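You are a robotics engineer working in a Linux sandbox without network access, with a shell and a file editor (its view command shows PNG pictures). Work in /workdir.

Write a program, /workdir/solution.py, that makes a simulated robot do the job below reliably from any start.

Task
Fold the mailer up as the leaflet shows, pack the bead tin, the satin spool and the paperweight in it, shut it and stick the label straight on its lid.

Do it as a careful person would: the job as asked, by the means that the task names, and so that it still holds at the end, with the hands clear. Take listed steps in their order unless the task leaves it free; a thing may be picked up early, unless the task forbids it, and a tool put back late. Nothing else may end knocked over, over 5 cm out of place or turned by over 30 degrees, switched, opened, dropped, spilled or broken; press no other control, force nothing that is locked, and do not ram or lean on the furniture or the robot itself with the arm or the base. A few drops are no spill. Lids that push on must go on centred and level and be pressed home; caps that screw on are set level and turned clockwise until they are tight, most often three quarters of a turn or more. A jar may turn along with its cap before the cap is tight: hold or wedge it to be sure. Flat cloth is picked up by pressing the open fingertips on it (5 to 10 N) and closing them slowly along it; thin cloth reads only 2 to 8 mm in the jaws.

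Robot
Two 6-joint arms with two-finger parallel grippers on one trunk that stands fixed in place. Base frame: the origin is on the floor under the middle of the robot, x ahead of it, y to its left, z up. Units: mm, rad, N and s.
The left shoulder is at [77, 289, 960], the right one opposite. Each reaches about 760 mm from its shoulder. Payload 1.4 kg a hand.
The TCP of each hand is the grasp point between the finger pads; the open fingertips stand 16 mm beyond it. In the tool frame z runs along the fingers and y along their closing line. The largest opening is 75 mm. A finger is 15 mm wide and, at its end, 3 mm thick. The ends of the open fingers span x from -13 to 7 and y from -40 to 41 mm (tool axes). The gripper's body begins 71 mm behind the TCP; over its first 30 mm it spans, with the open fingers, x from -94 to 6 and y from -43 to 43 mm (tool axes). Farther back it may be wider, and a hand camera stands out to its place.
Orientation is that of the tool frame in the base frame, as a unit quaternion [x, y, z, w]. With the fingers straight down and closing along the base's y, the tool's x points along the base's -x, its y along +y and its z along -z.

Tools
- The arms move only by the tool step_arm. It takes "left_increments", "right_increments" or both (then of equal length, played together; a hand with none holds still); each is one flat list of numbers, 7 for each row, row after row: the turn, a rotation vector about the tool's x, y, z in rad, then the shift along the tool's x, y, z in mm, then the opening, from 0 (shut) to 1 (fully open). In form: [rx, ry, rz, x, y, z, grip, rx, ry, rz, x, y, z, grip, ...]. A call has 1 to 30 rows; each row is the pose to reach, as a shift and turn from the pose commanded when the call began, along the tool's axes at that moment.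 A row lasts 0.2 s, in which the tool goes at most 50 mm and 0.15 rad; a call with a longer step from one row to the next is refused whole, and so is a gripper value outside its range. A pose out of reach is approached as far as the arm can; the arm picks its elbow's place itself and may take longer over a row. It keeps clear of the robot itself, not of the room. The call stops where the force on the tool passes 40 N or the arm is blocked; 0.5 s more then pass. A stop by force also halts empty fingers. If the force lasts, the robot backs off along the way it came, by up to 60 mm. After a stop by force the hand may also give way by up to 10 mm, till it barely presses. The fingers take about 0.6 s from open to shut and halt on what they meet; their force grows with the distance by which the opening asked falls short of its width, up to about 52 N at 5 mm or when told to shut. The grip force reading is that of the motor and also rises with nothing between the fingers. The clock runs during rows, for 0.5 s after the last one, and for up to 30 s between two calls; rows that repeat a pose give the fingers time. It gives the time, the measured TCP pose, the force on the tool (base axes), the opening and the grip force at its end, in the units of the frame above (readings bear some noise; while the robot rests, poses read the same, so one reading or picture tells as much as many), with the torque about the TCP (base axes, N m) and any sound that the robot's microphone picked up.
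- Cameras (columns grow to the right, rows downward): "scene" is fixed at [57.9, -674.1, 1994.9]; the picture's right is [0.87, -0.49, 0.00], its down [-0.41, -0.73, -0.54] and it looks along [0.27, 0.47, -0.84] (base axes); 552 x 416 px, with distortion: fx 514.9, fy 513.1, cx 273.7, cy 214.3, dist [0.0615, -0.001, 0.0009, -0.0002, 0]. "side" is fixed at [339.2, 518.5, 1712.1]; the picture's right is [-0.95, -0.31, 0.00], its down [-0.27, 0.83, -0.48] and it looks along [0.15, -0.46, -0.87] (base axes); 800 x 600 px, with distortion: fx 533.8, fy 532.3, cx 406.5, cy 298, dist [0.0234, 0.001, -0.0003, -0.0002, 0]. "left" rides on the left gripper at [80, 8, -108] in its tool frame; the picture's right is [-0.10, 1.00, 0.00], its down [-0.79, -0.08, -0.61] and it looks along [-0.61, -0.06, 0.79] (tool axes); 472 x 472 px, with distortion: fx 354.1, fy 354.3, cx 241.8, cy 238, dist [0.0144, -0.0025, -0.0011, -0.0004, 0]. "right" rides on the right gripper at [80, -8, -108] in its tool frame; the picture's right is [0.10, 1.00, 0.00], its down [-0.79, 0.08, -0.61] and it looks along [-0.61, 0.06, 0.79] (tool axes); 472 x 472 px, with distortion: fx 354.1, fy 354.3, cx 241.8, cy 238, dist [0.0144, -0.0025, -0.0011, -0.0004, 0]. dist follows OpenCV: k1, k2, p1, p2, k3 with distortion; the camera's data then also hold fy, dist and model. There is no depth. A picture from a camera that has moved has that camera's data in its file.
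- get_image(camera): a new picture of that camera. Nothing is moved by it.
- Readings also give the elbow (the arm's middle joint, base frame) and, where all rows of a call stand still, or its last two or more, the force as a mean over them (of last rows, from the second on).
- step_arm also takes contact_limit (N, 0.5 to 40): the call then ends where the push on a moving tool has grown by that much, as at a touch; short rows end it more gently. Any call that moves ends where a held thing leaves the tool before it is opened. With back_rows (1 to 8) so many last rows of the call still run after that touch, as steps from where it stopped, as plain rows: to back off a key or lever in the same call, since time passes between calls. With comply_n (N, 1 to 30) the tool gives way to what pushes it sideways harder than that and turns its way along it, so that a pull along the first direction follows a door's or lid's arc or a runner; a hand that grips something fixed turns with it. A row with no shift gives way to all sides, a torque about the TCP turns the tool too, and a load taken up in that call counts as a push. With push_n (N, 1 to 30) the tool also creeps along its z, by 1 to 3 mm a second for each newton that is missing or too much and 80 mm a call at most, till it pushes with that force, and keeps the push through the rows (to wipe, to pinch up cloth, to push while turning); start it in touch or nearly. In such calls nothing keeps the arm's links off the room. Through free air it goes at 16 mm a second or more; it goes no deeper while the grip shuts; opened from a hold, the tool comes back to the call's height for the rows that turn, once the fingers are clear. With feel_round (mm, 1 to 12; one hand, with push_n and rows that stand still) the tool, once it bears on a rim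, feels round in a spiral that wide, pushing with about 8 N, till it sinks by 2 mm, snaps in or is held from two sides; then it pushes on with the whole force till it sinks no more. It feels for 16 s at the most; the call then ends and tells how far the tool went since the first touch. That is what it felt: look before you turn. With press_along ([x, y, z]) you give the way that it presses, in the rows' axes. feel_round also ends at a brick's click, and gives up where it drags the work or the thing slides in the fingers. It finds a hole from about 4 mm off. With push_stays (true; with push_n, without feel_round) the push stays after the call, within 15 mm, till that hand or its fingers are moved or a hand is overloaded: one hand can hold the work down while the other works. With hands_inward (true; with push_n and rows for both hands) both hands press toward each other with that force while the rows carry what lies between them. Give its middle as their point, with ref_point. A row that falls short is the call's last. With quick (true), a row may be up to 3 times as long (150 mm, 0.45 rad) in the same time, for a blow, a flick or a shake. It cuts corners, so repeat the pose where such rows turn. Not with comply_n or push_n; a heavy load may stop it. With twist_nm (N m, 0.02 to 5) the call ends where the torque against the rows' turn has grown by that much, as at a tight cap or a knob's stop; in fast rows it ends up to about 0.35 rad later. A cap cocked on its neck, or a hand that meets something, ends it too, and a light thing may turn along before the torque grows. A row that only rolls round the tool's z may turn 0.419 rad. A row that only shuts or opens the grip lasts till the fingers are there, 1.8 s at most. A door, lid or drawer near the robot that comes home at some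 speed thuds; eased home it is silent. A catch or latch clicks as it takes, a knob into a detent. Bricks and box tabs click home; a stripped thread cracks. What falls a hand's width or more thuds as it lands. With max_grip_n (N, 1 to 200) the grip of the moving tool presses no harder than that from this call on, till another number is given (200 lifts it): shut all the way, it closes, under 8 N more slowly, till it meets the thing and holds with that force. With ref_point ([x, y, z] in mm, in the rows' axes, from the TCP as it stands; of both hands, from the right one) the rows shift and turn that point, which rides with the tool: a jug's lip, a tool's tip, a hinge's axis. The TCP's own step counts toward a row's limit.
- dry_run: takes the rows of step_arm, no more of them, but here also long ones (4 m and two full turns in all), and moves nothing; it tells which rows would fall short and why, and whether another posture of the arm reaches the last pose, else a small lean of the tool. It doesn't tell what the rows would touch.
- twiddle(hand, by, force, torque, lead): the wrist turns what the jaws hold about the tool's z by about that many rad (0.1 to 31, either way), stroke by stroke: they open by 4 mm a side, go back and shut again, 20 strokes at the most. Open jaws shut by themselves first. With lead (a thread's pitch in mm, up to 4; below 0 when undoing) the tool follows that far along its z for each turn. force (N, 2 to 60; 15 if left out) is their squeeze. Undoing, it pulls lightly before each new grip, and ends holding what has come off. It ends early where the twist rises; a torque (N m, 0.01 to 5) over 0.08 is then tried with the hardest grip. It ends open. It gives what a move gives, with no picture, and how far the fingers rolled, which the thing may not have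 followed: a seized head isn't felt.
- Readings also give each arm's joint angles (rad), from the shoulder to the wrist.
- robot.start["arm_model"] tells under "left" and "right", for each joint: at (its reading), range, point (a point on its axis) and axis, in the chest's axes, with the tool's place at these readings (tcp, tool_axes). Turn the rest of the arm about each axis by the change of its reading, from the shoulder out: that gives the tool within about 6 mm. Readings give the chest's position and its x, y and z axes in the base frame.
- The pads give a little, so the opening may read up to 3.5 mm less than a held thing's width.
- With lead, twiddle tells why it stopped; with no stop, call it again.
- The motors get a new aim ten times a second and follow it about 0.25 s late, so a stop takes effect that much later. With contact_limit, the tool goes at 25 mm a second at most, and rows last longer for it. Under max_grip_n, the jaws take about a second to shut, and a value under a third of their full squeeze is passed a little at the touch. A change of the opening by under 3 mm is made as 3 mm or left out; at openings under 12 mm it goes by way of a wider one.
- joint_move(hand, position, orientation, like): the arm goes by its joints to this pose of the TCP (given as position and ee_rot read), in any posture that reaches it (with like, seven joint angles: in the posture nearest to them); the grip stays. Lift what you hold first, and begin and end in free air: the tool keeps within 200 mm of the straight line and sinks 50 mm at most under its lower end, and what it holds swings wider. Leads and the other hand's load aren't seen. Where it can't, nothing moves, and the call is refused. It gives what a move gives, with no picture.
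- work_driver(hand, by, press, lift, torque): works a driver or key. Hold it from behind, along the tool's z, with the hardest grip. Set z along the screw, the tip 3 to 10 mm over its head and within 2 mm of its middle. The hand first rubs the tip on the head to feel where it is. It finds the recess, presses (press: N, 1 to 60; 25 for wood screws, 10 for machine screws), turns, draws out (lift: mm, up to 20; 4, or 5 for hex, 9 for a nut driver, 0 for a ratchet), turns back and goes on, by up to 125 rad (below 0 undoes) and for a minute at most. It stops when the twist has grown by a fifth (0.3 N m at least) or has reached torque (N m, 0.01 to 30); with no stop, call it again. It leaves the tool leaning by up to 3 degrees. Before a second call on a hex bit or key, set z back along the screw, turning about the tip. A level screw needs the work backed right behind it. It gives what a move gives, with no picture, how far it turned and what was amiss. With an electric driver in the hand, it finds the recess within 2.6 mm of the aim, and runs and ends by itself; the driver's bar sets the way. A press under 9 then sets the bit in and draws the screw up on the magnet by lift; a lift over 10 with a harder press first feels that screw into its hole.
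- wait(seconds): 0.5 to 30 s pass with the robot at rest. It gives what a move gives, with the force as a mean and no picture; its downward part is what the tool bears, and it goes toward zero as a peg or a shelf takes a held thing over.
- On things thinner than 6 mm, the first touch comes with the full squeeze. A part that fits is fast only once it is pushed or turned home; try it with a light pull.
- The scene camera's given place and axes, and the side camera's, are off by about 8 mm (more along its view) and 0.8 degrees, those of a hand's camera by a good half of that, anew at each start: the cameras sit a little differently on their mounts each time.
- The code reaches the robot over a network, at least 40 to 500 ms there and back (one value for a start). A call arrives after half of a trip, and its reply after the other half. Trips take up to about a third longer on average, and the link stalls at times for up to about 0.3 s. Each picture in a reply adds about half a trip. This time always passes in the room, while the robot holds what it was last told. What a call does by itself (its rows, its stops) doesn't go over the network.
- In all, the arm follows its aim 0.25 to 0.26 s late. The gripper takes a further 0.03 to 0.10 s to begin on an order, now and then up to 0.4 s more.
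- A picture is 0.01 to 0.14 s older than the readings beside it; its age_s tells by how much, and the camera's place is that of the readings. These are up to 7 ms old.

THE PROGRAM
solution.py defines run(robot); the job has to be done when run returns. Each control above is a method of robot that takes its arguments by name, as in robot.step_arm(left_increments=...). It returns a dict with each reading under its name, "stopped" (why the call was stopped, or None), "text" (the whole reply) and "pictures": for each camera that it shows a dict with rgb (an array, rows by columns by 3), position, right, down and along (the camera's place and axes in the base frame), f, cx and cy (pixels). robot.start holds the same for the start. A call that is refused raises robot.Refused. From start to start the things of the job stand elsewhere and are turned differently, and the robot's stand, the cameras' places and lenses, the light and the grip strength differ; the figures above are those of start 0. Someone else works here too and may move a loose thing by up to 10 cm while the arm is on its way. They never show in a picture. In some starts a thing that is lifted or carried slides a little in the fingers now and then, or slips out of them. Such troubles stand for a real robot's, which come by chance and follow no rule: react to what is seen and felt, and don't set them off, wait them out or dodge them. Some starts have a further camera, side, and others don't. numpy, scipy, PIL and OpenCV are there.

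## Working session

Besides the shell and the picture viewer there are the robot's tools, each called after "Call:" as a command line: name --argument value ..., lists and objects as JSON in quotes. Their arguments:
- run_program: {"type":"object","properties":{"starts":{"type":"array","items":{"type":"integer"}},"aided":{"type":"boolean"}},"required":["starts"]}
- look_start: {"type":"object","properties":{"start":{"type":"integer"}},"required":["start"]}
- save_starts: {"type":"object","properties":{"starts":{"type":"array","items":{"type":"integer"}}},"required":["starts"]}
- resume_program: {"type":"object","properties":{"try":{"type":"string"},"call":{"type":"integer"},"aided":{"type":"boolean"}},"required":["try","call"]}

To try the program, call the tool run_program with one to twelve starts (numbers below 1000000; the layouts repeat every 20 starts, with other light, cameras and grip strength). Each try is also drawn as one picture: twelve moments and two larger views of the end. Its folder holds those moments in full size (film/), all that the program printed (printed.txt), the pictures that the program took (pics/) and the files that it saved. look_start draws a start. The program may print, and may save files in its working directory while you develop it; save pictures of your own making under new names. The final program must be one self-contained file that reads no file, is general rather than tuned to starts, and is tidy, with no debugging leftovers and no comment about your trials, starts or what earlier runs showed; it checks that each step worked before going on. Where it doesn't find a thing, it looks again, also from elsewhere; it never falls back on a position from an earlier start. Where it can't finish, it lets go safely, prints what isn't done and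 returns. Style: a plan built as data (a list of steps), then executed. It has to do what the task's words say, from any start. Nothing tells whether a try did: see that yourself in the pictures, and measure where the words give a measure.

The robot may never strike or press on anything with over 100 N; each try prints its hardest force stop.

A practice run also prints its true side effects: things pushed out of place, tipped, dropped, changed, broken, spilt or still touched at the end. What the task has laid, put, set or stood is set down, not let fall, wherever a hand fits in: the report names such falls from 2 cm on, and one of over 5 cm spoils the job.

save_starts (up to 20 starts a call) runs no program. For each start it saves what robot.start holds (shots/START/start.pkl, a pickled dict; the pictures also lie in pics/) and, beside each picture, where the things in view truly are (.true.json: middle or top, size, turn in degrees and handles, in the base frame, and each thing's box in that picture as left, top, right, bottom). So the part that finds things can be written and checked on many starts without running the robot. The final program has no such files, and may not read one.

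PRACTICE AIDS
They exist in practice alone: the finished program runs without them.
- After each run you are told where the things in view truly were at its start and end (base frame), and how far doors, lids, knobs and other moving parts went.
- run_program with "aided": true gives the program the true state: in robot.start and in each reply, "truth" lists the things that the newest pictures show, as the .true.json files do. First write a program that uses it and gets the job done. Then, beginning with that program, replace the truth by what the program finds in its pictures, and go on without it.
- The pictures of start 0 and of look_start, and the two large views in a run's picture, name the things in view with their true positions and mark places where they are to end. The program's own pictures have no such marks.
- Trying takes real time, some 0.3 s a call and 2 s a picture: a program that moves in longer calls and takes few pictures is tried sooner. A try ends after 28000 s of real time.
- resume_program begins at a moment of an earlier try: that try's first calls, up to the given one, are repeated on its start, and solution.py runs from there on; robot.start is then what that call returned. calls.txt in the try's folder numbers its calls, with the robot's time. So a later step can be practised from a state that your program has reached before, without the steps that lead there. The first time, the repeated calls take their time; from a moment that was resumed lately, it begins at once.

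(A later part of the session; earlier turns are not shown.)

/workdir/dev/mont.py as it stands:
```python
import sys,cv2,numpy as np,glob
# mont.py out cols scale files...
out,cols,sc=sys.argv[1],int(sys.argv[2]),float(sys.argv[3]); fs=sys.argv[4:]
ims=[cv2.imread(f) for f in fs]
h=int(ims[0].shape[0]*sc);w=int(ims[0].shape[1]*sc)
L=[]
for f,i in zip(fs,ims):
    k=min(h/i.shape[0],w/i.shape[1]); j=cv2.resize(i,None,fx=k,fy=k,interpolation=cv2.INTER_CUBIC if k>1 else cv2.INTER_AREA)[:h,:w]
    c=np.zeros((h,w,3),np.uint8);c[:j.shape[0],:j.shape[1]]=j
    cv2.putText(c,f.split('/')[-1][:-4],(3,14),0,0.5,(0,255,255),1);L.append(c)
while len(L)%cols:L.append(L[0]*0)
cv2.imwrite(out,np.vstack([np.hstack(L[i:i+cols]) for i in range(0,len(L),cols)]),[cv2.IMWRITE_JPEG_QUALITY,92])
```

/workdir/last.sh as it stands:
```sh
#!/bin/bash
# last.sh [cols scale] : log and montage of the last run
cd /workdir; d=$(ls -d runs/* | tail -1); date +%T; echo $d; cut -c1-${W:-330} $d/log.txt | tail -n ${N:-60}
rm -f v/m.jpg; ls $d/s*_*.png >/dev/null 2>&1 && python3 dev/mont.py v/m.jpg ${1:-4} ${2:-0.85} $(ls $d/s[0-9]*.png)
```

```bash
cd /workdir && cat src/50_moves.py src/60_fold.py
```

```text
    # ------------------------------------------------------------ moving about

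    def other(self, arm):
        return self.right if arm is self.left else self.left

    def room(self, arm, rows, angles=None, touching=(), other_rows=None):
        """For each thing, the room round an arm in each of these rows. The fingers may meet the touching panels."""
        centres, radii = balls = arm_balls(arm, rows)
        room = {name: (thing.distance(centres) - radii).min(axis=1) for name, thing in self.things.items()}
        room["table"] = (centres[..., 2] - radii - TABLE)[:, FINGER_BALLS:].min(axis=1)
        for name, pose in panel_poses(self.box, {**self.angles, **(angles or {})}).items():
            gaps = Slab(pose, PANELS[name][3], 0, CARD).distance(centres) - radii
            gaps[:, :FINGER_BALLS] += 1000 if name in touching else 6
            room[name] = gaps.min(axis=1)
        sent = arm_balls(arm, rows, sent=True)
        room["stand"] = (PLINTH.distance(sent[0]) - radii).min(axis=1)
        if other_rows != []:
            other = self.other(arm)
            other_rows = other_rows or [(other.aim, other.grip, other.wrench)]
            theirs, theirs_sent = arm_balls(other, other_rows), arm_balls(other, other_rows, sent=True)
            room["other arm"] = np.min([gap(balls, theirs), gap(sent, theirs) + 9, gap(balls, theirs_sent) + 9, gap(sent, theirs_sent) + 9], axis=0)
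        return room

    def clearance(self, arm, rows, **options):
        """The least room round an arm along these rows, and what it is to."""
        return min((gaps.min(), name) for name, gaps in self.room(arm, rows, **options).items())

    def travel(self, arm, pose, opening):
        """Take a hand through free air to a pose, by the first way that leaves room."""
        (goal,), (room,) = arm.posture([pose])
        if room < 0.03:
            raise Failed(f"the {arm.name} hand cannot reach {pose.p.round()}")

        def aside(p, back, up):
            return p.shifted(up * Z - back * p.R[:, 2])

        here, ways = arm.goal, []
        for back, up in ((0, 60), (70, 0), (50, 80), (0, 150), (120, 60)):
            ways += [[aside(here, back, up)], [aside(pose, back, up)], [aside(here, back, up), aside(pose, back, up)]]
        ways += [way[:1] + [self.rest_pose(arm)] + way[1:] for way in ways[2::3]]
        best = (-np.inf, None, None)
        for way in [[]] + ways:
            q, room = arm.posture(way + [pose])
            if room.min() > 0.05 or not way:
                rows = arm.sweep_joints(*q, opening=opening)
                best = max(best, (*self.clearance(arm, rows[2:]), rows), key=lambda b: b[0])
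                if best[0] > 14:
                    break
        if best[0] < 10: LOG('   travel', arm.name, round(best[0]), best[1], len(way))
        self.play({arm: best[2]})

    def crease(self, name, along=0.0):
        """A crease's frame as it stands now, moved along the crease."""
        return panel_poses(self.box, self.angles)[PANELS[name][0]] * crease_frame(name) * Pose((0, along, 0))

    def key_rows(self, arm, keys):
        """Rows for a list of Keys, and the least room that the joints have in them."""
        q, room = arm.posture([key.pose for key in keys])
        return [(a, key.opening / OPENING, key.press.wrench(key.pose)) for a, key in zip(q, keys)], room

    def rate(self, arm, keys, touching):
        """How much room a stroke leaves, and to what."""
        rows, joints = self.key_rows(arm, keys)
        if joints.min() < 0.04:
            return -100.0, "reach"
        return min([(joints.min() * 150, "joints")] + [self.clearance(arm, [row], angles=key.angles, touching=touching, other_rows=[])
                                                       for row, key in zip(rows, keys)])

    def best_pin(self, arm, spots, down, work):
        """How well, and in what Key, fingertips can best bear on one of these spots while the other hand works."""
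        leans = [(0, 0)] + [(lean, towards) for lean in (18, 36) for towards in range(0, 360, 45)]
        hands = [(hand(yaw, *lean), 0) for yaw in range(-120, 121, 30) for lean in leans]
        hands += [(hand(yaw) @ turn(Y, lean), PIN) for yaw in range(-135, 136, 15) for lean in (-30, -15, 0, 15, 30, 42)]
        lying = [name for name in PANELS if name == "floor" or PANELS[name][0] == "floor" and abs(self.angles[name]) < 2]
        keys = [Key(Pose((x, y, CARD + 6 * abs(R[2, 0]) + 2.7 * abs(R[2, 1])), R), opening) for x, y in spots for R, opening in hands]
        tips = np.array([key.pose(np.outer((-0.5, 0.5), Y) * key.opening) for key in keys])
        on_card = np.min([Slab(Pose(), PANELS[name][3], -99, 99).distance(tips) for name in lying], axis=0).max(axis=1) < -4
        places, forces = np.array([key.pose(key.press.at) for key in work]), np.array([key.press.force for key in work])
        twist = np.abs(np.cross(places - self.box(tips.mean(axis=1))[:, None], forces)[..., 2]).max(axis=1)
        twist /= down * np.array([50 if key.opening else 20 for key in keys])
        fit = np.nonzero(on_card & (twist < 1))[0]
        if not len(fit):
            return -np.inf, None
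        keys, twist = [Key(self.box * keys[i].pose, keys[i].opening) for i in fit], twist[fit]
        rows, joints = self.key_rows(arm, keys + [key.shifted(45 * Z) for key in keys])
        fit = np.nonzero(joints.reshape(2, -1).min(axis=0) > 0.1)[0]
        if not len(fit):
            return -np.inf, None
        keys, twist, hardest = [keys[i] for i in fit], twist[fit], work[np.linalg.norm(forces[:, :2], axis=1).argmax()]
        rows = [(*rows[i][:2], self.bracing(key.pose, down, hardest).wrench(key.pose)) for i, key in zip(fit, keys)]
        work_rows = self.key_rows(self.other(arm), work)[0]
        rooms = [self.room(arm, rows, key.angles, lying, [] if i else work_rows) for i, key in enumerate(work[::3] + [max(work, key=lambda key: sum(key.angles.values()))])]
        room = np.min([gaps for room in rooms for gaps in room.values()], axis=0)
        score = np.minimum(room, 16) + 0.05 * room - 6 * twist - 10 * np.array([1 + key.pose.R[2, 2] for key in keys])
        best = score.argmax()
        P = self.box.inv() * keys[best].pose; LOG('   pin', arm.name, P.p, keys[best].opening, P.R[:, 1], P.R[:, 2], 'twist', round(twist[best], 2), min((round(g[best]), n) for r in rooms for n, g in r.items()))
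        return score[best], keys[best]

    def bracing(self, pose, down, key):
        """What a pinning hand presses with, so as to take most of what the other hand pushes with."""
        push = key.press.force * vec(1, 1, 0)
        share = np.clip(1 - 0.35 * down / (np.linalg.norm(push) + 1e-6), 0.4, 1)
        return Press(-down * Z - share * push, torque=-share * np.cross(key.pose(key.press.at) - pose.p, push) * Z)

    # ------------------------------------------------------------ ways to fold

    def follow(self, arm, keys, step=4.0):
        """Play a stroke; the other hand, if it pins the mailer, braces against it."""
        rows = {arm: arm.line(*[stop for key in keys for stop in (key.opening, key.press, key.pose)], step=step)}
        if self.down:
            holder = self.other(arm)
            rows[holder], pose = [], holder.goal
            for q, _, wrench in rows[arm]:
                brace = self.bracing(pose, self.down, Key(Pose(arm.true_chain(q)[0]), 0, Press(wrench[:3])))
                rows[holder].append((holder.aim, holder.grip, brace.wrench(pose)))
        return self.play(rows)

    def pin(self, arm, key, down):
        """Hold the mailer down with the fingertips."""
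        self.travel(arm, key.pose.shifted(45 * Z), key.opening)
        self.move(arm, key.pose.shifted(8 * Z), step=10)
        self.move(arm, key.pose, Press(-down * Z), key.pose, key.pose, step=3)
        self.down = down

    def unpin(self, arm):
        self.move(arm, Press(), arm.goal, arm.goal.shifted(6 * Z), arm.goal.shifted(45 * Z), step=8)
        self.down = 0

    def catch_key(self, name, along, length, R, angle, out=0.0, up=0.0, squeeze=0.0, down=0.0, lift=0.0):
        """The outer fingertip of the open hand against a panel's far edge. R is given in the crease's frame."""
        crease, opening = self.crease(name, along), 24.0
        corner = vec(-6 * np.sign(R[2, 0]) * min(1, 7 * abs(R[2, 0])), opening / 2 * np.sign(R[0, 1]), 0)
        radial = vec(cosd(angle), 0, sind(angle))
        edge = length * radial + vec(out, 0, up - CARD / 2 + 2.7 * abs(R[2, 1]))
        force = lift * np.cross(radial, Y) - squeeze * radial - down * Z
        return Key(crease * Pose(edge - R @ corner, R), opening, Press(crease.R @ force, corner), {name: angle})

    def push_key(self, name, spot, R, opening, angles, moment=0.0, sides=(-1, 1), about=None):
        """Fingertips at a spot of a panel, touching its outer face or the rim of that. R is given in the mailer's frame."""
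        poses = panel_poses(self.box, {**self.angles, **angles})
        panel, R = poses[name], self.box.R @ R
        points = np.vstack([finger_edges(opening, side) for side in sides])
        tip = vec(0, opening / 2 * np.mean(sides), 0)
        local = vec(*spot, 0) + (points - tip) @ (panel.R.T @ R).T
        heights = np.where(Slab(Pose(), PANELS[name][3], -99, 99).distance(local) <= 0, local[:, 2], -np.inf)
        first = heights > heights.max() - 0.3
        pose, at = Pose(panel(vec(*spot, -heights.max())) - R @ tip, R), points[first].mean(axis=0)
        pose = pose.shifted(Z * max(0, TABLE - pose(points)[:, 2].min()))
        crease = poses[PANELS[about or name][0]] * crease_frame(about or name)
        lever = np.cross(pose(at) - crease.p, crease.R[:, 1])
        normal = unit(lever) if len(sides) == 2 or at[2] > -1 else -sides[0] * R[:, 1]
        return Key(pose, opening, Press(normal * moment / max(normal @ lever, 0.4 * np.linalg.norm(lever)), at), angles)

    def stroke(self, options, touching, spots, down=14.0):
        """Of these (arm, keys), play the one that leaves most room, while the other hand pins the mailer at one of the spots."""
        rated = sorted(((*self.rate(arm, keys, touching), i) for i, (arm, keys) in enumerate(options)), key=lambda r: -min(r[0], 16) + 0.01 * r[2])
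        best = (-np.inf,)
        for room, what, i in rated[:5]:
            if min(room, 16) > best[0] + 2 and room > -20:
                arm, keys = options[i]
                score, pin = self.best_pin(self.other(arm), spots(keys), down, keys)
                best = max(best, (min(room, score, 16), i, pin, room, what), key=lambda b: b[0])
        LOG('  stroke', touching, best[:2], best[3:], [(round(r[0]), r[1], r[2]) for r in rated[:6]])
        if best[0] < -8:
            raise Failed(f"there is no room to fold the {touching[0]}")
        (arm, keys), pin = options[best[1]], best[2]
        holder = self.other(arm)
        self.pin(holder, pin, down); show(self,'pin',holder)
        self.travel(arm, keys[0].pose, keys[0].opening)
        for part in np.array_split(np.arange(1, len(keys)), 5 if DEBUG else 1):
            self.follow(arm, [keys[i] for i in part]); show(self,str({k[-9:]:round(v) for k,v in (keys[part[-1]].angles or {}).items()}),arm)
        self.travel(arm, self.rest_pose(arm), OPENING)
        self.unpin(holder)
        self.travel(holder, self.rest_pose(holder), OPENING)

    def to_and_fro(self, start, peak):
        """Angles up from a little short of where a crease rests and back to short of where it will, with the share of its full load."""
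        rest = max(start, rest_after(peak))
        up = np.linspace(max(start - 8, 0), peak, 2 + int((peak - start) / 11))
        back = np.linspace(peak, rest - 8, 5)
        return [(a, np.clip((a - start) / spring(min(start, 15) + 15), 0, 1)) for a in up] + [(a, max(0, (a - rest) / (peak - rest))) for a in back]

    def lift_keys(self, name, along, length, R, peak, squeeze):
        """Catch a flat panel's far edge with a fingertip, lift it till it takes a set, and let it down again."""
        key, lift = partial(self.catch_key, name, along, length, R), strength(name) / length
        keys = [key(0, 4, 30), key(0, 4, 5), key(0, 4), key(0, 4, 0, 0, 3), key(0, 0, 0, squeeze, 3), key(0, 0, 0, squeeze, 3)]
        keys += [key(a, 0, 0, squeeze, 0, lift * min(1, a / 14)) for a in np.linspace(0, peak, 6)[1:]]
        return keys + [key(a, 0, 0, squeeze) for a in (0.6 * peak, 0.25 * peak)] + [key(0.25 * peak), key(0.25 * peak, 4)]

    def pad_keys(self, name, along, length, R, start, peak):
        """Take a panel that is off the table round its crease with the pad of the outer finger."""
        crease, keys = crease_frame(name), []
        for a, load in self.to_and_fro(start, peak):
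            spot = crease((length - np.interp(a, (10, 70), (3, 9)), along, 0))[:2]
            keys.append(self.push_key(name, spot, crease.R @ R, 24, {name: a}, load * strength(name), sides=(np.sign(R[0, 1]),)))
        return keys

    def around(self, keys, away):
        """A stroke with its way in from above and its way out."""
        return [keys[0].shifted(away + 30 * Z), keys[0].shifted(away), *keys, keys[-1].shifted(away), keys[-1].shifted(away + 30 * Z)]

    def bend_ear(self, wall):
        """Give one of a flat wall's ears a set, so that a finger gets under it."""
        options, x = [], np.sign(PANELS[wall][1][0])
        for arm in self.arms:
            for side, s in (("left", 1), ("right", -1)):
                name = f"{side} {wall.split()[0]} ear"
                for R in (turn(Y, back) @ hand(yaw) for back in (12,) for yaw in (90, -90)):
                    start, keys = self.angles[name], []
                    if start < 7:
                        start, keys = 8, self.lift_keys(name, 6 * x * s, 50.4, R, 27, 8)
                    push = self.around(self.pad_keys(name, 6 * x * s, 50.4, R, start, 55), 4 * self.crease(name).R[:, 0])
                    options.append((arm, keys + push[bool(keys):]))
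        self.stroke(options, [f"{side} {wall.split()[0]} ear" for side in ("left", "right")], lambda keys: [(80 * x, y) for y in (-40, 0, 40)], 12)

    def start_wall(self, wall):
        """Lift a wall part way by the far edge of its bent ear."""
        ear = max((f"{side} {wall.split()[0]} ear" for side in ("left", "right")), key=self.angles.get)
        x, y = np.sign(PANELS[ear][1])
        options = []
        for arm in self.arms:
            for back, yaw in ((14, 90), (14, -90), (5, 90), (5, -90)):
                R = turn(Y, back) @ hand(yaw)
                keys = [self.push_key(ear, (x * np.interp(a, (0, 30), (113.5, 112)), y * (EAR_Y + 19.5)), crease_frame(wall).R @ R, 24,
                                      {wall: a, ear: self.angles[ear] + 6 * load}, load * strength(wall), sides=(np.sign(R[0, 1]),), about=wall)
                        for a, load in self.to_and_fro(self.angles[wall], 48)]
                options.append((arm, self.around(keys, 3 * self.crease(wall).R[:, 0])))
        self.stroke(options, [ear, ear.replace("back ear", "lid wing")], lambda keys: [(x * u, y * v) for u in (20, 0, -20) for v in (75, 40)])

    def raise_front(self, peak):
        options = [(arm, self.around(self.pad_keys("front wall", along, 63.4, turn(Y, back) @ hand(yaw), self.angles["front wall"], peak), -4 * self.box.R[:, 0]))
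                   for arm in self.arms for back in (17, 5) for yaw in (90, -90) for along in (arm.side * -45, arm.side * 45)]
        self.stroke(options, ["front wall"], lambda keys: [(x, y) for x in (25, 45, 70) for y in (-50, 0, 50)])

    def raise_back(self, peak):
        options = []
        for arm in self.arms:
            wing = f"{arm.name} lid wing"
            for R in (turn(Y, tilt) @ hand(yaw, lean, -90 * arm.side) for lean in (50, 35) for yaw in (0, 90, -90) for tilt in (0, -15)):
                keys = [self.push_key(wing, (180, arm.side * 115), R, 0, {"back wall": a, "lid": self.angles["lid"] + 11 * load, wing: self.angles[wing] + 16 * load},
                                      load * strength("back wall"), about="back wall") for a, load in self.to_and_fro(self.angles["back wall"], peak)]
                options.append((arm, self.around(keys, self.box.R @ vec(0, arm.side * 35, 0))))
        self.stroke(options, ["left lid wing", "right lid wing"], lambda keys: [(x, y) for x in (-15, 15) for y in (-170, -125, 125, 170)])

    def slide(self, arm, target):
        """Slide the flat blank over the table under two fingertips."""
        grip = Pose((0, 0, CARD), hand())
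        start, end = self.box * grip, self.box.towards(target, 1.2) * grip
        self.travel(arm, start.shifted(40 * Z), 70)
        self.move(arm, start.shifted(8 * Z), step=10)
        self.move(arm, start, Press(-7 * Z), start, start, Press(3 * unit(end.p - start.p) - 7 * Z), start, end, end, Press(-7 * Z), end, step=5, swing=2)
        self.move(arm, Press(), end, end.shifted(40 * Z), step=8)
        self.box = target
```

```bash
cd /workdir && cat dev/help.py dev/mock.py dev/off.py
```

```text
import pickle, os, base64, zlib, traceback
np.set_printoptions(precision=1, suppress=True, linewidth=200)
RESUME = None
DEBUG = True
def LOG(*a):
    print(*a, file=open('log.txt', 'a'))
class Proxy:
    def __init__(s, r, n=0):
        s.r, s.n, s.start, s.Refused = r, n, r.start, r.Refused; s.truth = {}; s.fresh = set(); s.note(r.start); s.npic = 0
    def note(s, r):
        if 'truth' in r:
            s.fresh = {t['name'] for t in r['truth']}
            for t in r['truth']: s.truth[t['name']] = t
    def __getattr__(s, k):
        def f(*a, **kw):
            r = getattr(s.r, k)(*a, **kw); s.n += 1; s.note(r)
            if k == 'get_image': s.lastpic = r
            if 'text' in r:
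                odd = [l for l in r['text'].split('\n') if l and not l.startswith(('t:', 'left_', 'right_', 'chest', 'left joints', 'right joints', 'taken'))]
                if odd or r.get('stopped'): LOG('   call', s.n, odd, r.get('stopped'))
            return r
        return f
def _plain(o):
    if isinstance(o, Pose): return ('__pose', o.p, o.R)
    if isinstance(o, Camera): return None
    if isinstance(o, Slab): return ('__slab', _plain(vars(o)))
    if isinstance(o, dict): return {k: _plain(v) for k, v in o.items() if not isinstance(k, Arm)}
    if isinstance(o, list): return [_plain(v) for v in o]
    return o
def _rich(o):
    if isinstance(o, tuple) and len(o) == 2 and isinstance(o[0], str) and o[0] == '__slab':
        b = Slab.__new__(Slab); vars(b).update(_rich(o[1])); return b
    if isinstance(o, tuple) and len(o) == 3 and isinstance(o[0], str) and o[0] == '__pose': return Pose(o[1], o[2])
    if isinstance(o, dict): return {k: _rich(v) for k, v in o.items()}
    if isinstance(o, list): return [_rich(v) for v in o]
    return o
def state(j):
    return dict(n=j.robot.n, job=_plain({k: v for k, v in vars(j).items() if k not in ('robot', 'reply', 'left', 'right', 'arms')}), arms=[_plain(vars(a)) for a in j.arms])
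def ckpt(j, name):
    pickle.dump(state(j), open(f'ck_{name}.pkl', 'wb')); LOG('== ckpt', name, 'call', j.robot.n, 't', j.reply['t'])
def load_state(j, S):
    j.arms = []
    for d in S['arms']:
        a = Arm.__new__(Arm); a.wrench = np.zeros(6); vars(a).update(_rich(d)); j.arms.append(a)
    j.angles = dict.fromkeys(PANELS, 0.0); j.things = {}; j.down = 0
    j.left, j.right = j.arms; vars(j).update(_rich(S['job']))
def begin(robot):
    if RESUME is None:
        j = Job(Proxy(robot)); j.resumed = False; return j
    S = pickle.loads(zlib.decompress(base64.b64decode(RESUME)))
    j = Job.__new__(Job); j.robot = Proxy(robot, S['n']); load_state(j, S); j.resumed = True
    j.reply = robot.start if 't' in robot.start else {'t': 0}
    return j
SHORT = {'left': 'L', 'right': 'R', 'front': 'f', 'back': 'b', 'wall': 'w', 'ear': 'e', 'outer': 'o', 'inner': 'i', 'top': 't', 'lid': 'lid', 'wing': 'wg'}
def hinges(j):
    T = j.robot.truth
    if 'mailer' not in T: return ''
    m = T['mailer']
    return "M%.0f,%.0f,%.0f" % tuple(m['centre']) + f" {m['yaw']+90:.0f} t{m['tilt']} " + ' '.join(''.join(SHORT.get(w, w) for w in n.split()[1:]) + f"={t['now']:.1f}" for n, t in T.items() if 'now' in t and n in j.robot.fresh and abs(t['now']) > .5)
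def show(j, tag, *arms):
    s = ''
    for a in arms:
        B = j.box.inv(); s += f" {a.name[0]} at{B(a.pose.p)} err{B.R @ (a.pose.p - a.goal.p)} felt{B.R @ a.felt} op{a.opening}"
    LOG(f'{j.robot.n} {tag}{s} | {hinges(j)}')
def snap(j, tag, *names):
    out = []
    for n in names or ('side',):
        c = j.picture(n); im = c.rgb
        if n in j.fixed:
            u, v = c.at(j.fixed[n]).project(j.box((30, 0, 50))); r = c.focal[0] * 260 / np.linalg.norm(j.fixed[n].p - j.box.p); k = 236 / r
            im = cv2.warpAffine(im, np.array([[k, 0, 236 - k * u], [0, k, 236 - k * v]]), (472, 472), flags=cv2.INTER_CUBIC)
        cv2.imwrite(f's{j.robot.n:03d}_{tag}_{n}.png', im[..., ::-1]); out.append(c)
    LOG(f'{j.robot.n} snap {tag} | {hinges(j)}')
    return out
def run(robot):
    j = begin(robot)
    try:
        experiment(j)
    except Exception:
        LOG(traceback.format_exc()[-900:]); print('EXC')
def tru(j, name):
    return j.robot.truth['mailer ' + name]['now']
def sync(j):
    """box pose from the truth (the model's frame is off the true one by a fixed pose)"""
    m = j.robot.truth['mailer']; T = flat(*m['centre'][:2], m['yaw'] + 90)
    if not hasattr(j, 'off'): j.off = j.box * T.inv()
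    j.box = j.off * T
    for n, t in j.robot.truth.items():
        if 'now' in t and n in j.robot.fresh: j.angles[n[7:].replace(' flap', '').replace('lid tuck','tuck')] = t['now']
def slide_to(j, x, y, yaw, arm):
    for _ in range(3):
        sync(j); T = j.off * flat(x, y, yaw); D = j.box.inv() * T
        if np.linalg.norm(D.p) < 5 and abs(D.yaw) < 2: break
        j.slide(arm, T)
    sync(j); j.park(arm)
# dry check of solution.py against a kinematic stand-in: python3 dev/mock.py [start]
import sys,pickle,os,shutil
os.makedirs('/tmp/mock',exist_ok=True); os.chdir('/tmp/mock')
for f in os.listdir('.'): os.remove(f)
exec(compile(open('/workdir/solution.py').read(),'solution.py','exec'))
class Mock:
    class Refused(Exception): pass
    def __init__(s,n):
        s.start=pickle.load(open(f'/workdir/shots/{n%20}/start.pkl','rb')); s.t=0
        s.arms=[Arm(s.start,k) for k in ('left','right')]
        if RESUME:
            j=Job.__new__(Job); load_state(j,pickle.loads(zlib.decompress(base64.b64decode(RESUME)))); s.arms=j.arms
        s.start.update(s.reply(),pictures=s.start['pictures'])
    def reply(s):
        r=dict(t=s.t,stopped=None,text='',pictures={})
        for a in s.arms:
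            q=np.zeros(7); q[a.joints]=a.q; p,R,_,_=a.chain(a.q)
            r.update({a.name+'_position':p,a.name+'_ee_rot':Rotation.from_matrix(R).as_quat(),a.name+'_joint angles':q,a.name+'_opening':a.grip*75,a.name+'_contact_force':[0,0,0],a.name+'_finger_force':0})
        return r
    def step_arm(s,**k):
        for a in s.arms:
            rows=k.get(a.name+'_increments')
            if rows is None: continue
            base=a.sent; rows=np.reshape(rows,(-1,7))
            for r in rows:
                T=base*Pose(r[3:6],exp_rot(r[:3]))
                def f(q):
                    p,R,_,_=a.chain(q); return np.r_[(p-T.p)/200,log_rot(R@T.R.T)]
                q0=a.qc if hasattr(a,'qc') else a.q
                a.qc=least_squares(f,q0).x; a.drift=np.clip(a.drift+(a.qc-q0)/.004,-1,1)
            a.q=a.qc-a.drift*STICTION; a.sent=T; a.grip=rows[-1,6]
        s.t+=.2*max(len(v)/7 for n,v in k.items() if n.endswith("increments"))+.5
        return s.reply()
    def wait(s,seconds): s.t+=seconds; return s.reply()
    def get_image(s,camera): return dict(text='',pictures={camera:s.start['pictures'][camera]})
Job.calibrate=lambda s,a:None
tru=lambda j,n:20
def sync(j):
    j.off=Pose()
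    for n,a in getattr(j,'peaks',{}).items(): j.angles[n]=max(j.angles[n],rest_after(a))
_follow=Job.follow
def follow(j,arm,keys,**k):
    if not hasattr(j,'peaks'): j.peaks={}
    for key in keys:
        for n,a in (key.angles or {}).items(): j.peaks[n]=max(j.peaks.get(n,0),a)
    return _follow(j,arm,keys,**k)
Job.follow=follow
m=Mock(int(sys.argv[1]) if len(sys.argv)>1 else 14); run(m)
L=open('log.txt').read() if os.path.exists('log.txt') else ''
print('mock t',round(m.t), L[L.find('Traceback'):][-600:] if 'Traceback' in L or 'Error' in L or 'Failed' in L else 'ok')
# offline helpers
import glob,json,pickle,sys,os
src=''.join(open(f).read() for f in sorted(glob.glob('/workdir/src/[0-8]*.py')))+open('/workdir/dev/help.py').read()
exec(compile(src,'lib','exec'))
def LOG(*a): print(*a)
def pic(path):
    d=json.load(open(path.replace('.png','.json'))); d['rgb']=cv2.imread(path)[...,::-1]; return Camera(d)
def load_ck(run,name):
    j=Job.__new__(Job); load_state(j,pickle.load(open(glob.glob(f'/workdir/runs/{run}*/ck_{name}.pkl')[0],'rb'))); return j
def nominal_q(a,cam,q0):
    T=cam.pose*a.mount.inv()
    def f(q):
        p,R,_,_=a.chain(q); return np.r_[(p-T.p)/200,log_rot(R@T.R.T)]
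    return least_squares(f,q0).x
```

Call:
resume_program --try "025_start14" --call 64 --aided true

```text
start 14: the program ran to its end; ended at 420 s after 89 calls; force stops 0; side effects: none; picture: runs/036_start14/film.png
truly, at the start (base frame, mm): mailer middle [356.0, 108.0, 741.0], turned -88.0 degrees; bead tin middle [399.0, -214.0, 758.0], turned -74.0 degrees; mailer inside top [360.0, 108.0, 743.0], turned -88.0 degrees; satin spool middle [312.0, -230.0, 758.0], turned -74.0 degrees; paperweight middle [482.0, -185.0, 758.0], turned -68.0 degrees; label middle [371.0, 424.0, 815.0], turned -107.0 degrees; mailer left outer wall middle [352.0, 228.0, 741.0], turned to -0.0 degrees (shut 90.0, open 0.0); mailer left wall top middle [350.0, 263.0, 741.0], turned to 0.0 degrees (shut 90.0, open 0.0); mailer left front ear middle [268.0, 213.0, 741.0], turned to -0.0 degrees (shut 90.0, open 0.0); mailer left back ear middle [436.0, 220.0, 741.0], turned to 0.0 degrees (shut 90.0, open 0.0); mailer front wall middle [271.0, 105.0, 741.0], turned to 0.0 degrees (shut 90.0, open 0.0); mailer left inner wall middle [349.0, 297.0, 741.0], turned to 0.0 degrees (shut 90.0, open 0.0); mailer back wall middle [442.0, 111.0, 741.0], turned to -0.0 degrees (shut 90.0, open 0.0); mailer left lid wing middle [522.0, 215.0, 741.0], turned to 0.0 degrees (shut 90.0, open 0.0); mailer lid middle [526.0, 115.0, 741.0], turned to -0.0 degrees (shut 90.0, open 0.0); mailer right outer wall middle [361.0, -12.0, 741.0], turned to -0.0 degrees (shut 90.0, open 0.0)
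truly, at the end (base frame, mm): mailer middle [377.0, 93.0, 742.0], turned -87.0 degrees; bead tin middle [399.0, -214.0, 758.0], turned -74.0 degrees; mailer inside top [381.0, 93.0, 743.0], turned -87.0 degrees; satin spool middle [312.0, -230.0, 758.0], turned -74.0 degrees; paperweight middle [482.0, -185.0, 758.0], turned -68.0 degrees; label middle [371.0, 424.0, 815.0], turned -107.0 degrees; label feeder middle [408.0, 412.0, 777.0], turned -107.0 degrees; mailer left inner wall middle [365.0, 282.0, 742.0], turned to -0.0 degrees (shut 90.0, open 0.0); mailer left wall top middle [367.0, 248.0, 742.0], turned to 0.7 degrees (shut 90.0, open 0.0); mailer left outer wall middle [369.0, 213.0, 742.0], turned to -0.0 degrees (shut 90.0, open 0.0); mailer left front ear middle [286.0, 196.0, 746.0], turned to 11.6 degrees (shut 90.0, open 0.0); order picking board middle [398.0, -209.0, 744.0], turned -74.0 degrees; mailer left back ear middle [454.0, 206.0, 748.0], turned to 15.2 degrees (shut 90.0, open 0.0); mailer left lid wing middle [540.0, 203.0, 742.0], turned to 0.1 degrees (shut 90.0, open 0.0); mailer right inner wall middle [388.0, -96.0, 742.0], turned to -0.0 degrees (shut 90.0, open 0.0); mailer front wall middle [292.0, 88.0, 742.0], turned to 0.0 degrees (shut 90.0, open 0.0)
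truly, parts that move: mailer left outer wall turns from 90 (shut) to 0 (open) degrees: -0 at the start, -0.1 to 0.4 on the way, -0 at the end; mailer left wall top turns from 90 (shut) to 0 (open) degrees: 0 at the start, 0 to 0.7 on the way, 0.7 at the end; mailer left front ear turns from 90 (shut) to 0 (open) degrees: -0 at the start, -0 to 39.7 on the way, 11.6 at the end; mailer left back ear turns from 90 (shut) to 0 (open) degrees: 0 at the start, 0 to 46.3 on the way, 15.2 at the end; mailer front wall turns from 90 (shut) to 0 (open) degrees: 0 at the start, -0.1 to 0.5 on the way, 0 at the end; mailer left inner wall turns from 90 (shut) to 0 (open) degrees: 0 at the start, 0 to 0 on the way, -0 at the end; mailer back wall turns from 90 (shut) to 0 (open) degrees: -0 at the start, -0 to 0.1 on the way, 0 at the end; mailer left lid wing turns from 90 (shut) to 0 (open) degrees: 0 at the start, 0 to 0.1 on the way, 0.1 at the end
```

```bash
cd /workdir && N=80 W=220 ./last.sh
```

```text
00:44:11
runs/036_start14
== ckpt slid call 77 t 143.1
   pin right [-80.    0.    3.8] 60.0 [0.5 0.9 0. ] [-0.2  0.1 -1. ] twist 0.02 (46, 'right front ear')
  stroke ['left front ear', 'right front ear'] (16, 1) (np.float64(17.937689098489283), 'left outer wall') [(18, 'left outer wall', 1), (18, 'right outer wall', 2), (18, 'right outer wall', 6), (9, 'joints', 3), (-100, '
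80 pin r at[-79.5  -0.8   3.3] err[ 0.5 -0.8 -0.4] felt[  0.    0.  -12.1] op59.8 | M375,96,741 3 t0 
82 {'front ear': 5} l at[-81.5 123.5   7.6] err[-2.   0.3 -0.3] felt[ 0.3 -8.2 -0.6] op24.8 | M375,96,742 3 t0 Lfe=4.6
83 {'front ear': 7} l at[-81.5 122.3   8.9] err[-2.  -0.7 -0.1] felt[ 0.3 -7.7 -1. ] op24.8 | M375,96,742 3 t0 Lfe=5.3
84 {'front ear': 22} l at[-80.6 120.3  13.8] err[-1.2  1.7 -0.4] felt[ 0.2 -2.7 -0.6] op24.4 | M375,96,742 3 t0 Lfe=16.6
85 {'front ear': 46} l at[-80.9 110.8  31.4] err[-1.5  3.5 -0. ] felt[ 0.3 -2.1  0.2] op24.2 | M375,96,742 3 t0 Lfe=39.7
86 {'front ear': 18} l at[-80.  123.5  40.5] err[-0.5 -0.1 -0.2] felt[ 0.1 -0.2 -0.4] op24.2 | M375,96,742 3 t0 Lfe=17.7
== ckpt fear call 89 t 182.4
   pin right [20.  40.   5.2] 60.0 [0.9 0.5 0. ] [-0.3  0.4 -0.9] twist 0.62 (24, 'back wall')
  stroke ['left front ear', 'left front ear'] (np.float64(12.165229187696271), 3) (np.float64(14.583217994615339), 'joints') [(15, 'joints', 3), (12, 'front wall', 2), (12, 'front wall', 0), (8, 'joints', 1), (-100, 'rea
92 pin r at[22.3 39.5  5.5] err[ 2.3 -0.5  0.3] felt[ -0.8  -0.5 -13.3] op59.8 | M375,96,741 3 t0 Lfe=17.7
94 {'ront wall': 10, 'front ear': 22} l at[-49.3  97.6  30.4] err[50.9 -8.1 18.3] felt[ 1.5 -0.6 -2.7] op24.2 | M375,96,741 3 t0 Lfe=10.8
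95 {'ront wall': 38, 'front ear': 24} l at[-50.1 101.1  52.3] err[35.6 -3.7 12. ] felt[-0.4 -0.1  0.5] op24.2 | M375,96,741 3 t0 Lfe=10.8
96 {'ront wall': 39, 'front ear': 22} l at[-60.6 104.   48.2] err[24.8 -0.7  7.5] felt[-0.7  0.1  0.8] op24.2 | M375,96,741 3 t0 Lfe=10.8
97 {'ront wall': 13, 'front ear': 18} l at[-99.8 107.5  14.3] err[-0.4  2.1 -0.7] felt[-0.2 -0.1  1. ] op24.2 | M375,96,741 3 t0 Lfe=10.8
98 {'ront wall': 13, 'front ear': 18} l at[-101.2  106.4   44.3] err[ 1.2  1.  -0.8] felt[-0.3 -0.1  0.2] op24.2 | M375,96,741 3 t0 Lfe=10.8
== ckpt fstart call 101 t 222.1
   pin right [70.   0.   5.2] 60.0 [1.  0.3 0. ] [-0.1  0.5 -0.9] twist 0.35 (14, 'other arm')
   pin right [ 70.  -50.    5.2] 60.0 [0.9 0.5 0. ] [-0.3  0.4 -0.9] twist 0.03 (2, 'other arm')
   pin right [70.   0.   5.2] 60.0 [1.  0.3 0. ] [-0.1  0.5 -0.9] twist 0.46 (6, 'other arm')
   pin right [ 70.  -50.    6.2] 60.0 [0.9 0.5 0. ] [-0.3  0.6 -0.7] twist 0.03 (1, 'right lid wing')
   pin left [70.   0.   5.2] 60.0 [-1.  0.  0.] [-0.  -0.5 -0.9] twist 0.35 (19, 'lid')
  stroke ['front wall'] (np.float64(13.517329662226388), 10) (np.float64(24.181416874657998), 'stand') [(31, 'stand', 0), (22, 'right front ear', 1), (39, 'left front ear', 4), (22, 'right front ear', 5), (24, 'stand', 1
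104 pin l at[71.4  1.4  8.9] err[1.4 1.4 3.7] felt[  0.   -0.4 -14.6] op60.0 | M375,96,741 3 t0 
106 {'ront wall': 32} r at[-82.8 -50.   36.3] err[11.7 -5.   5. ] felt[1.2 1.1 2. ] op24.2 | M376,95,742 3 t0 
107 {'ront wall': 76} r at[-38.2 -43.   67.5] err[18.7  2.1 10.4] felt[0.2 0.2 0.2] op24.2 | M376,95,741 3 t0 
108 {'ront wall': 119} r at[ -3.2 -45.5  54.8] err[13.8 -0.5  2.2] felt[ 0.5  0.1 -1. ] op24.2 | M376,95,741 3 t0 
109 {'ront wall': 104} r at[-21.7 -46.7  57.6] err[ 8.6 -1.7 -0. ] felt[-0.1  0.1 -0.2] op24.2 | M376,95,741 3 t0 
110 {'ront wall': 78} r at[-58.2 -46.1  86.1] err[ 0.3 -1.1 -1.6] felt[-0.1  0.   0. ] op24.2 | M376,95,741 3 t0 
114 snap f | M376,95,742 3 t0 Lfe=10.9
== ckpt front call 114 t 276.1
   pin right [ 80.  -40.    2.2] 0 [0.9 0.5 0. ] [ 0.  0. -1.] twist 0.02 (33, 'lid')
  stroke ['left back ear', 'right back ear'] (16, 1) (np.float64(25.95092320428506), 'left outer wall') [(26, 'left outer wall', 1), (26, 'right outer wall', 6), (-100, 'reach', 0), (-100, 'reach', 2), (-100, 'reach', 3)
117 pin r at[ 80.5 -39.3   1.3] err[ 0.5  0.7 -0.9] felt[ -0.4  -0.5 -11.2] op0.0 | M376,95,742 3 t0 
119 {' back ear': 5} l at[ 78.9 123.2   5.4] err[-0.6  0.  -2.4] felt[ 0.  -8.  -0.5] op25.1 | M376,94,742 3 t0 Lbe=3.3
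120 {' back ear': 7} l at[ 78.3 121.1   9.3] err[-1.2 -1.9  0.4] felt[ 0.  -7.6 -0.6] op25.1 | M376,94,742 3 t0 Lbe=7.6
121 {' back ear': 22} l at[ 79.2 119.   14.4] err[-0.3  0.4  0.3] felt[-0.  -2.1  0.4] op24.4 | M376,94,742 3 t0 Lbe=18.4
122 {' back ear': 46} l at[ 79.7 106.8  34.9] err[ 0.2 -0.4  3.5] felt[ 0.1 -1.2  0.1] op24.4 | M376,94,742 3 t0 Lbe=46.3
123 {' back ear': 18} l at[ 78.9 123.   39.4] err[-0.6 -0.6 -1.3] felt[ 0.2 -0.1  0.1] op24.2 | M376,94,742 3 t0 Lbe=20.2
== ckpt bear call 126 t 314.6
   pin right [-20.   75.    5.2] 60.0 [-0.5  0.9  0. ] [ 0.4  0.2 -0.9] twist 0.25 (19, 'left front ear')
  stroke ['left back ear', 'left lid wing'] (np.float64(14.104574210797656), 2) (np.float64(20.439442010998512), 'back wall') [(20, 'back wall', 2), (13, 'back wall', 3), (12, 'left lid wing', 0), (-100, 'reach', 1), (-1
129 pin r at[-18.8  78.3   6.2] err[1.2 3.3 1. ] felt[ -0.3  -0.9 -14. ] op59.8 | M376,94,741 3 t0 Lfe=10.9 Lbe=20.2
131 {'back wall': 10, ' back ear': 25} l at[ 79.6 107.8   9.8] err[-20.5   2.1  -3.1] felt[-3.4 -0.2  1.1] op24.2 | M376,94,741 3 t0 Lfe=10.9 Lbe=7.6
132 {'back wall': 38, ' back ear': 26} l at[ 52.7 104.6  35.4] err[-32.7  -0.2  -5.5] felt[ 0.4  0.1 -0.3] op24.2 | M376,94,741 3 t0 Lfe=10.9 Lbe=15.1
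133 {'back wall': 39, ' back ear': 24} l at[ 63.  100.8  37.8] err[-22.   -4.   -3.4] felt[ 0.5  0.4 -0.5] op24.2 | M376,94,741 3 t0 Lfe=10.9 Lbe=15.1
134 {'back wall': 13, ' back ear': 20} l at[ 99.6 104.2  16.6] err[ 0.3 -1.2  0.8] felt[ 0.4 -0.1 -0.9] op24.2 | M376,94,741 3 t0 Lfe=10.9 Lbe=15.1
135 {'back wall': 13, ' back ear': 20} l at[101.7 104.5  44.1] err[-0.6 -1.  -1.8] felt[-0.1  0.2  0.3] op24.2 | M376,94,741 3 t0 Lfe=10.9 Lbe=15.1
== ckpt bstart call 138 t 355.3
   pin right [ -15.  -125.     6.2] 60.0 [1.  0.3 0. ] [-0.2  0.6 -0.7] twist 0.57 (3, 'right back ear')
   pin right [ -15.  -125.     6.2] 60.0 [1.  0.3 0. ] [-0.2  0.6 -0.7] twist 0.55 (3, 'right back ear')
   pin right [ -15.  -125.     6.2] 60.0 [1.  0.3 0. ] [-0.2  0.6 -0.7] twist 0.53 (3, 'right back ear')
   pin right [ -15.  -125.     6.2] 60.0 [1.  0.3 0. ] [-0.2  0.6 -0.7] twist 0.5 (3, 'right back ear')
   pin left [-15.  125.    5.2] 60.0 [-1.  -0.3  0. ] [ 0.1 -0.5 -0.9] twist 0.57 (4, 'left lid wing')
  stroke ['left lid wing', 'right lid wing'] (np.float64(-0.1418719737552887), 13) (np.float64(21.90631749621957), 'table') [(22, 'table', 1), (36, 'left lid wing', 7), (27, 'left lid wing', 10), (22, 'left lid wing', 11
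141 pin l at[-13.2 124.7   8.8] err[ 1.8 -0.3  3.6] felt[  0.4  -1.3 -16.4] op59.8 | M377,94,742 3 t0 Lwt=0.7 Lfe=10.9 Lbe=15.2
144 {'back wall': 32, 'lid': 11, ' lid wing': 16} r at[ 152.9 -115.7   74.4] err[-4.5  2.7  0.9] felt[-0.2 -0.3  0.2] op0.0 | M377,94,741 3 t0 Lwt=0.7 Lfe=10.9 Lbe=15.2
145 {'back wall': 76, 'lid': 11, ' lid wing': 16} r at[  65.3 -115.5  121.5] err[-6.3  0.6 -3.7] felt[-0.   0.3 -0.5] op0.0 | M377,94,741 3 t0 Lwt=0.7 Lfe=10.9 Lbe=15.2
146 {'back wall': 119, 'lid': 11, ' lid wing': 16} r at[ -30.5 -117.2   94.1] err[-10.   -1.9  -7.5] felt[-0.1 -0.2 -0.2] op0.0 | M377,94,741 3 t0 Lwt=0.7 Lfe=10.9 Lbe=15.2
147 {'back wall': 104, 'lid': 4, ' lid wing': 7} r at[  17.  -115.   119.5] err[-3.9  0.5 -3.2] felt[0.2 0.3 0.1] op0.0 | M377,94,741 3 t0 Lwt=0.7 Lfe=11.0 Lbe=15.2
149 {'back wall': 78, 'lid': 0, ' lid wing': 0} r at[  94.8 -149.5  149.9] err[-0.6  0.5 -1.4] felt[ 0.3  0.2 -0.1] op0.0 | M377,94,741 3 t0 Lwt=0.7 Lfe=11.0 Lbe=15.2
153 snap b | M377,93,742 3 t0 Lwt=0.7 Lfe=11.6 Lbe=15.2
== ckpt back call 153 t 420.2
```

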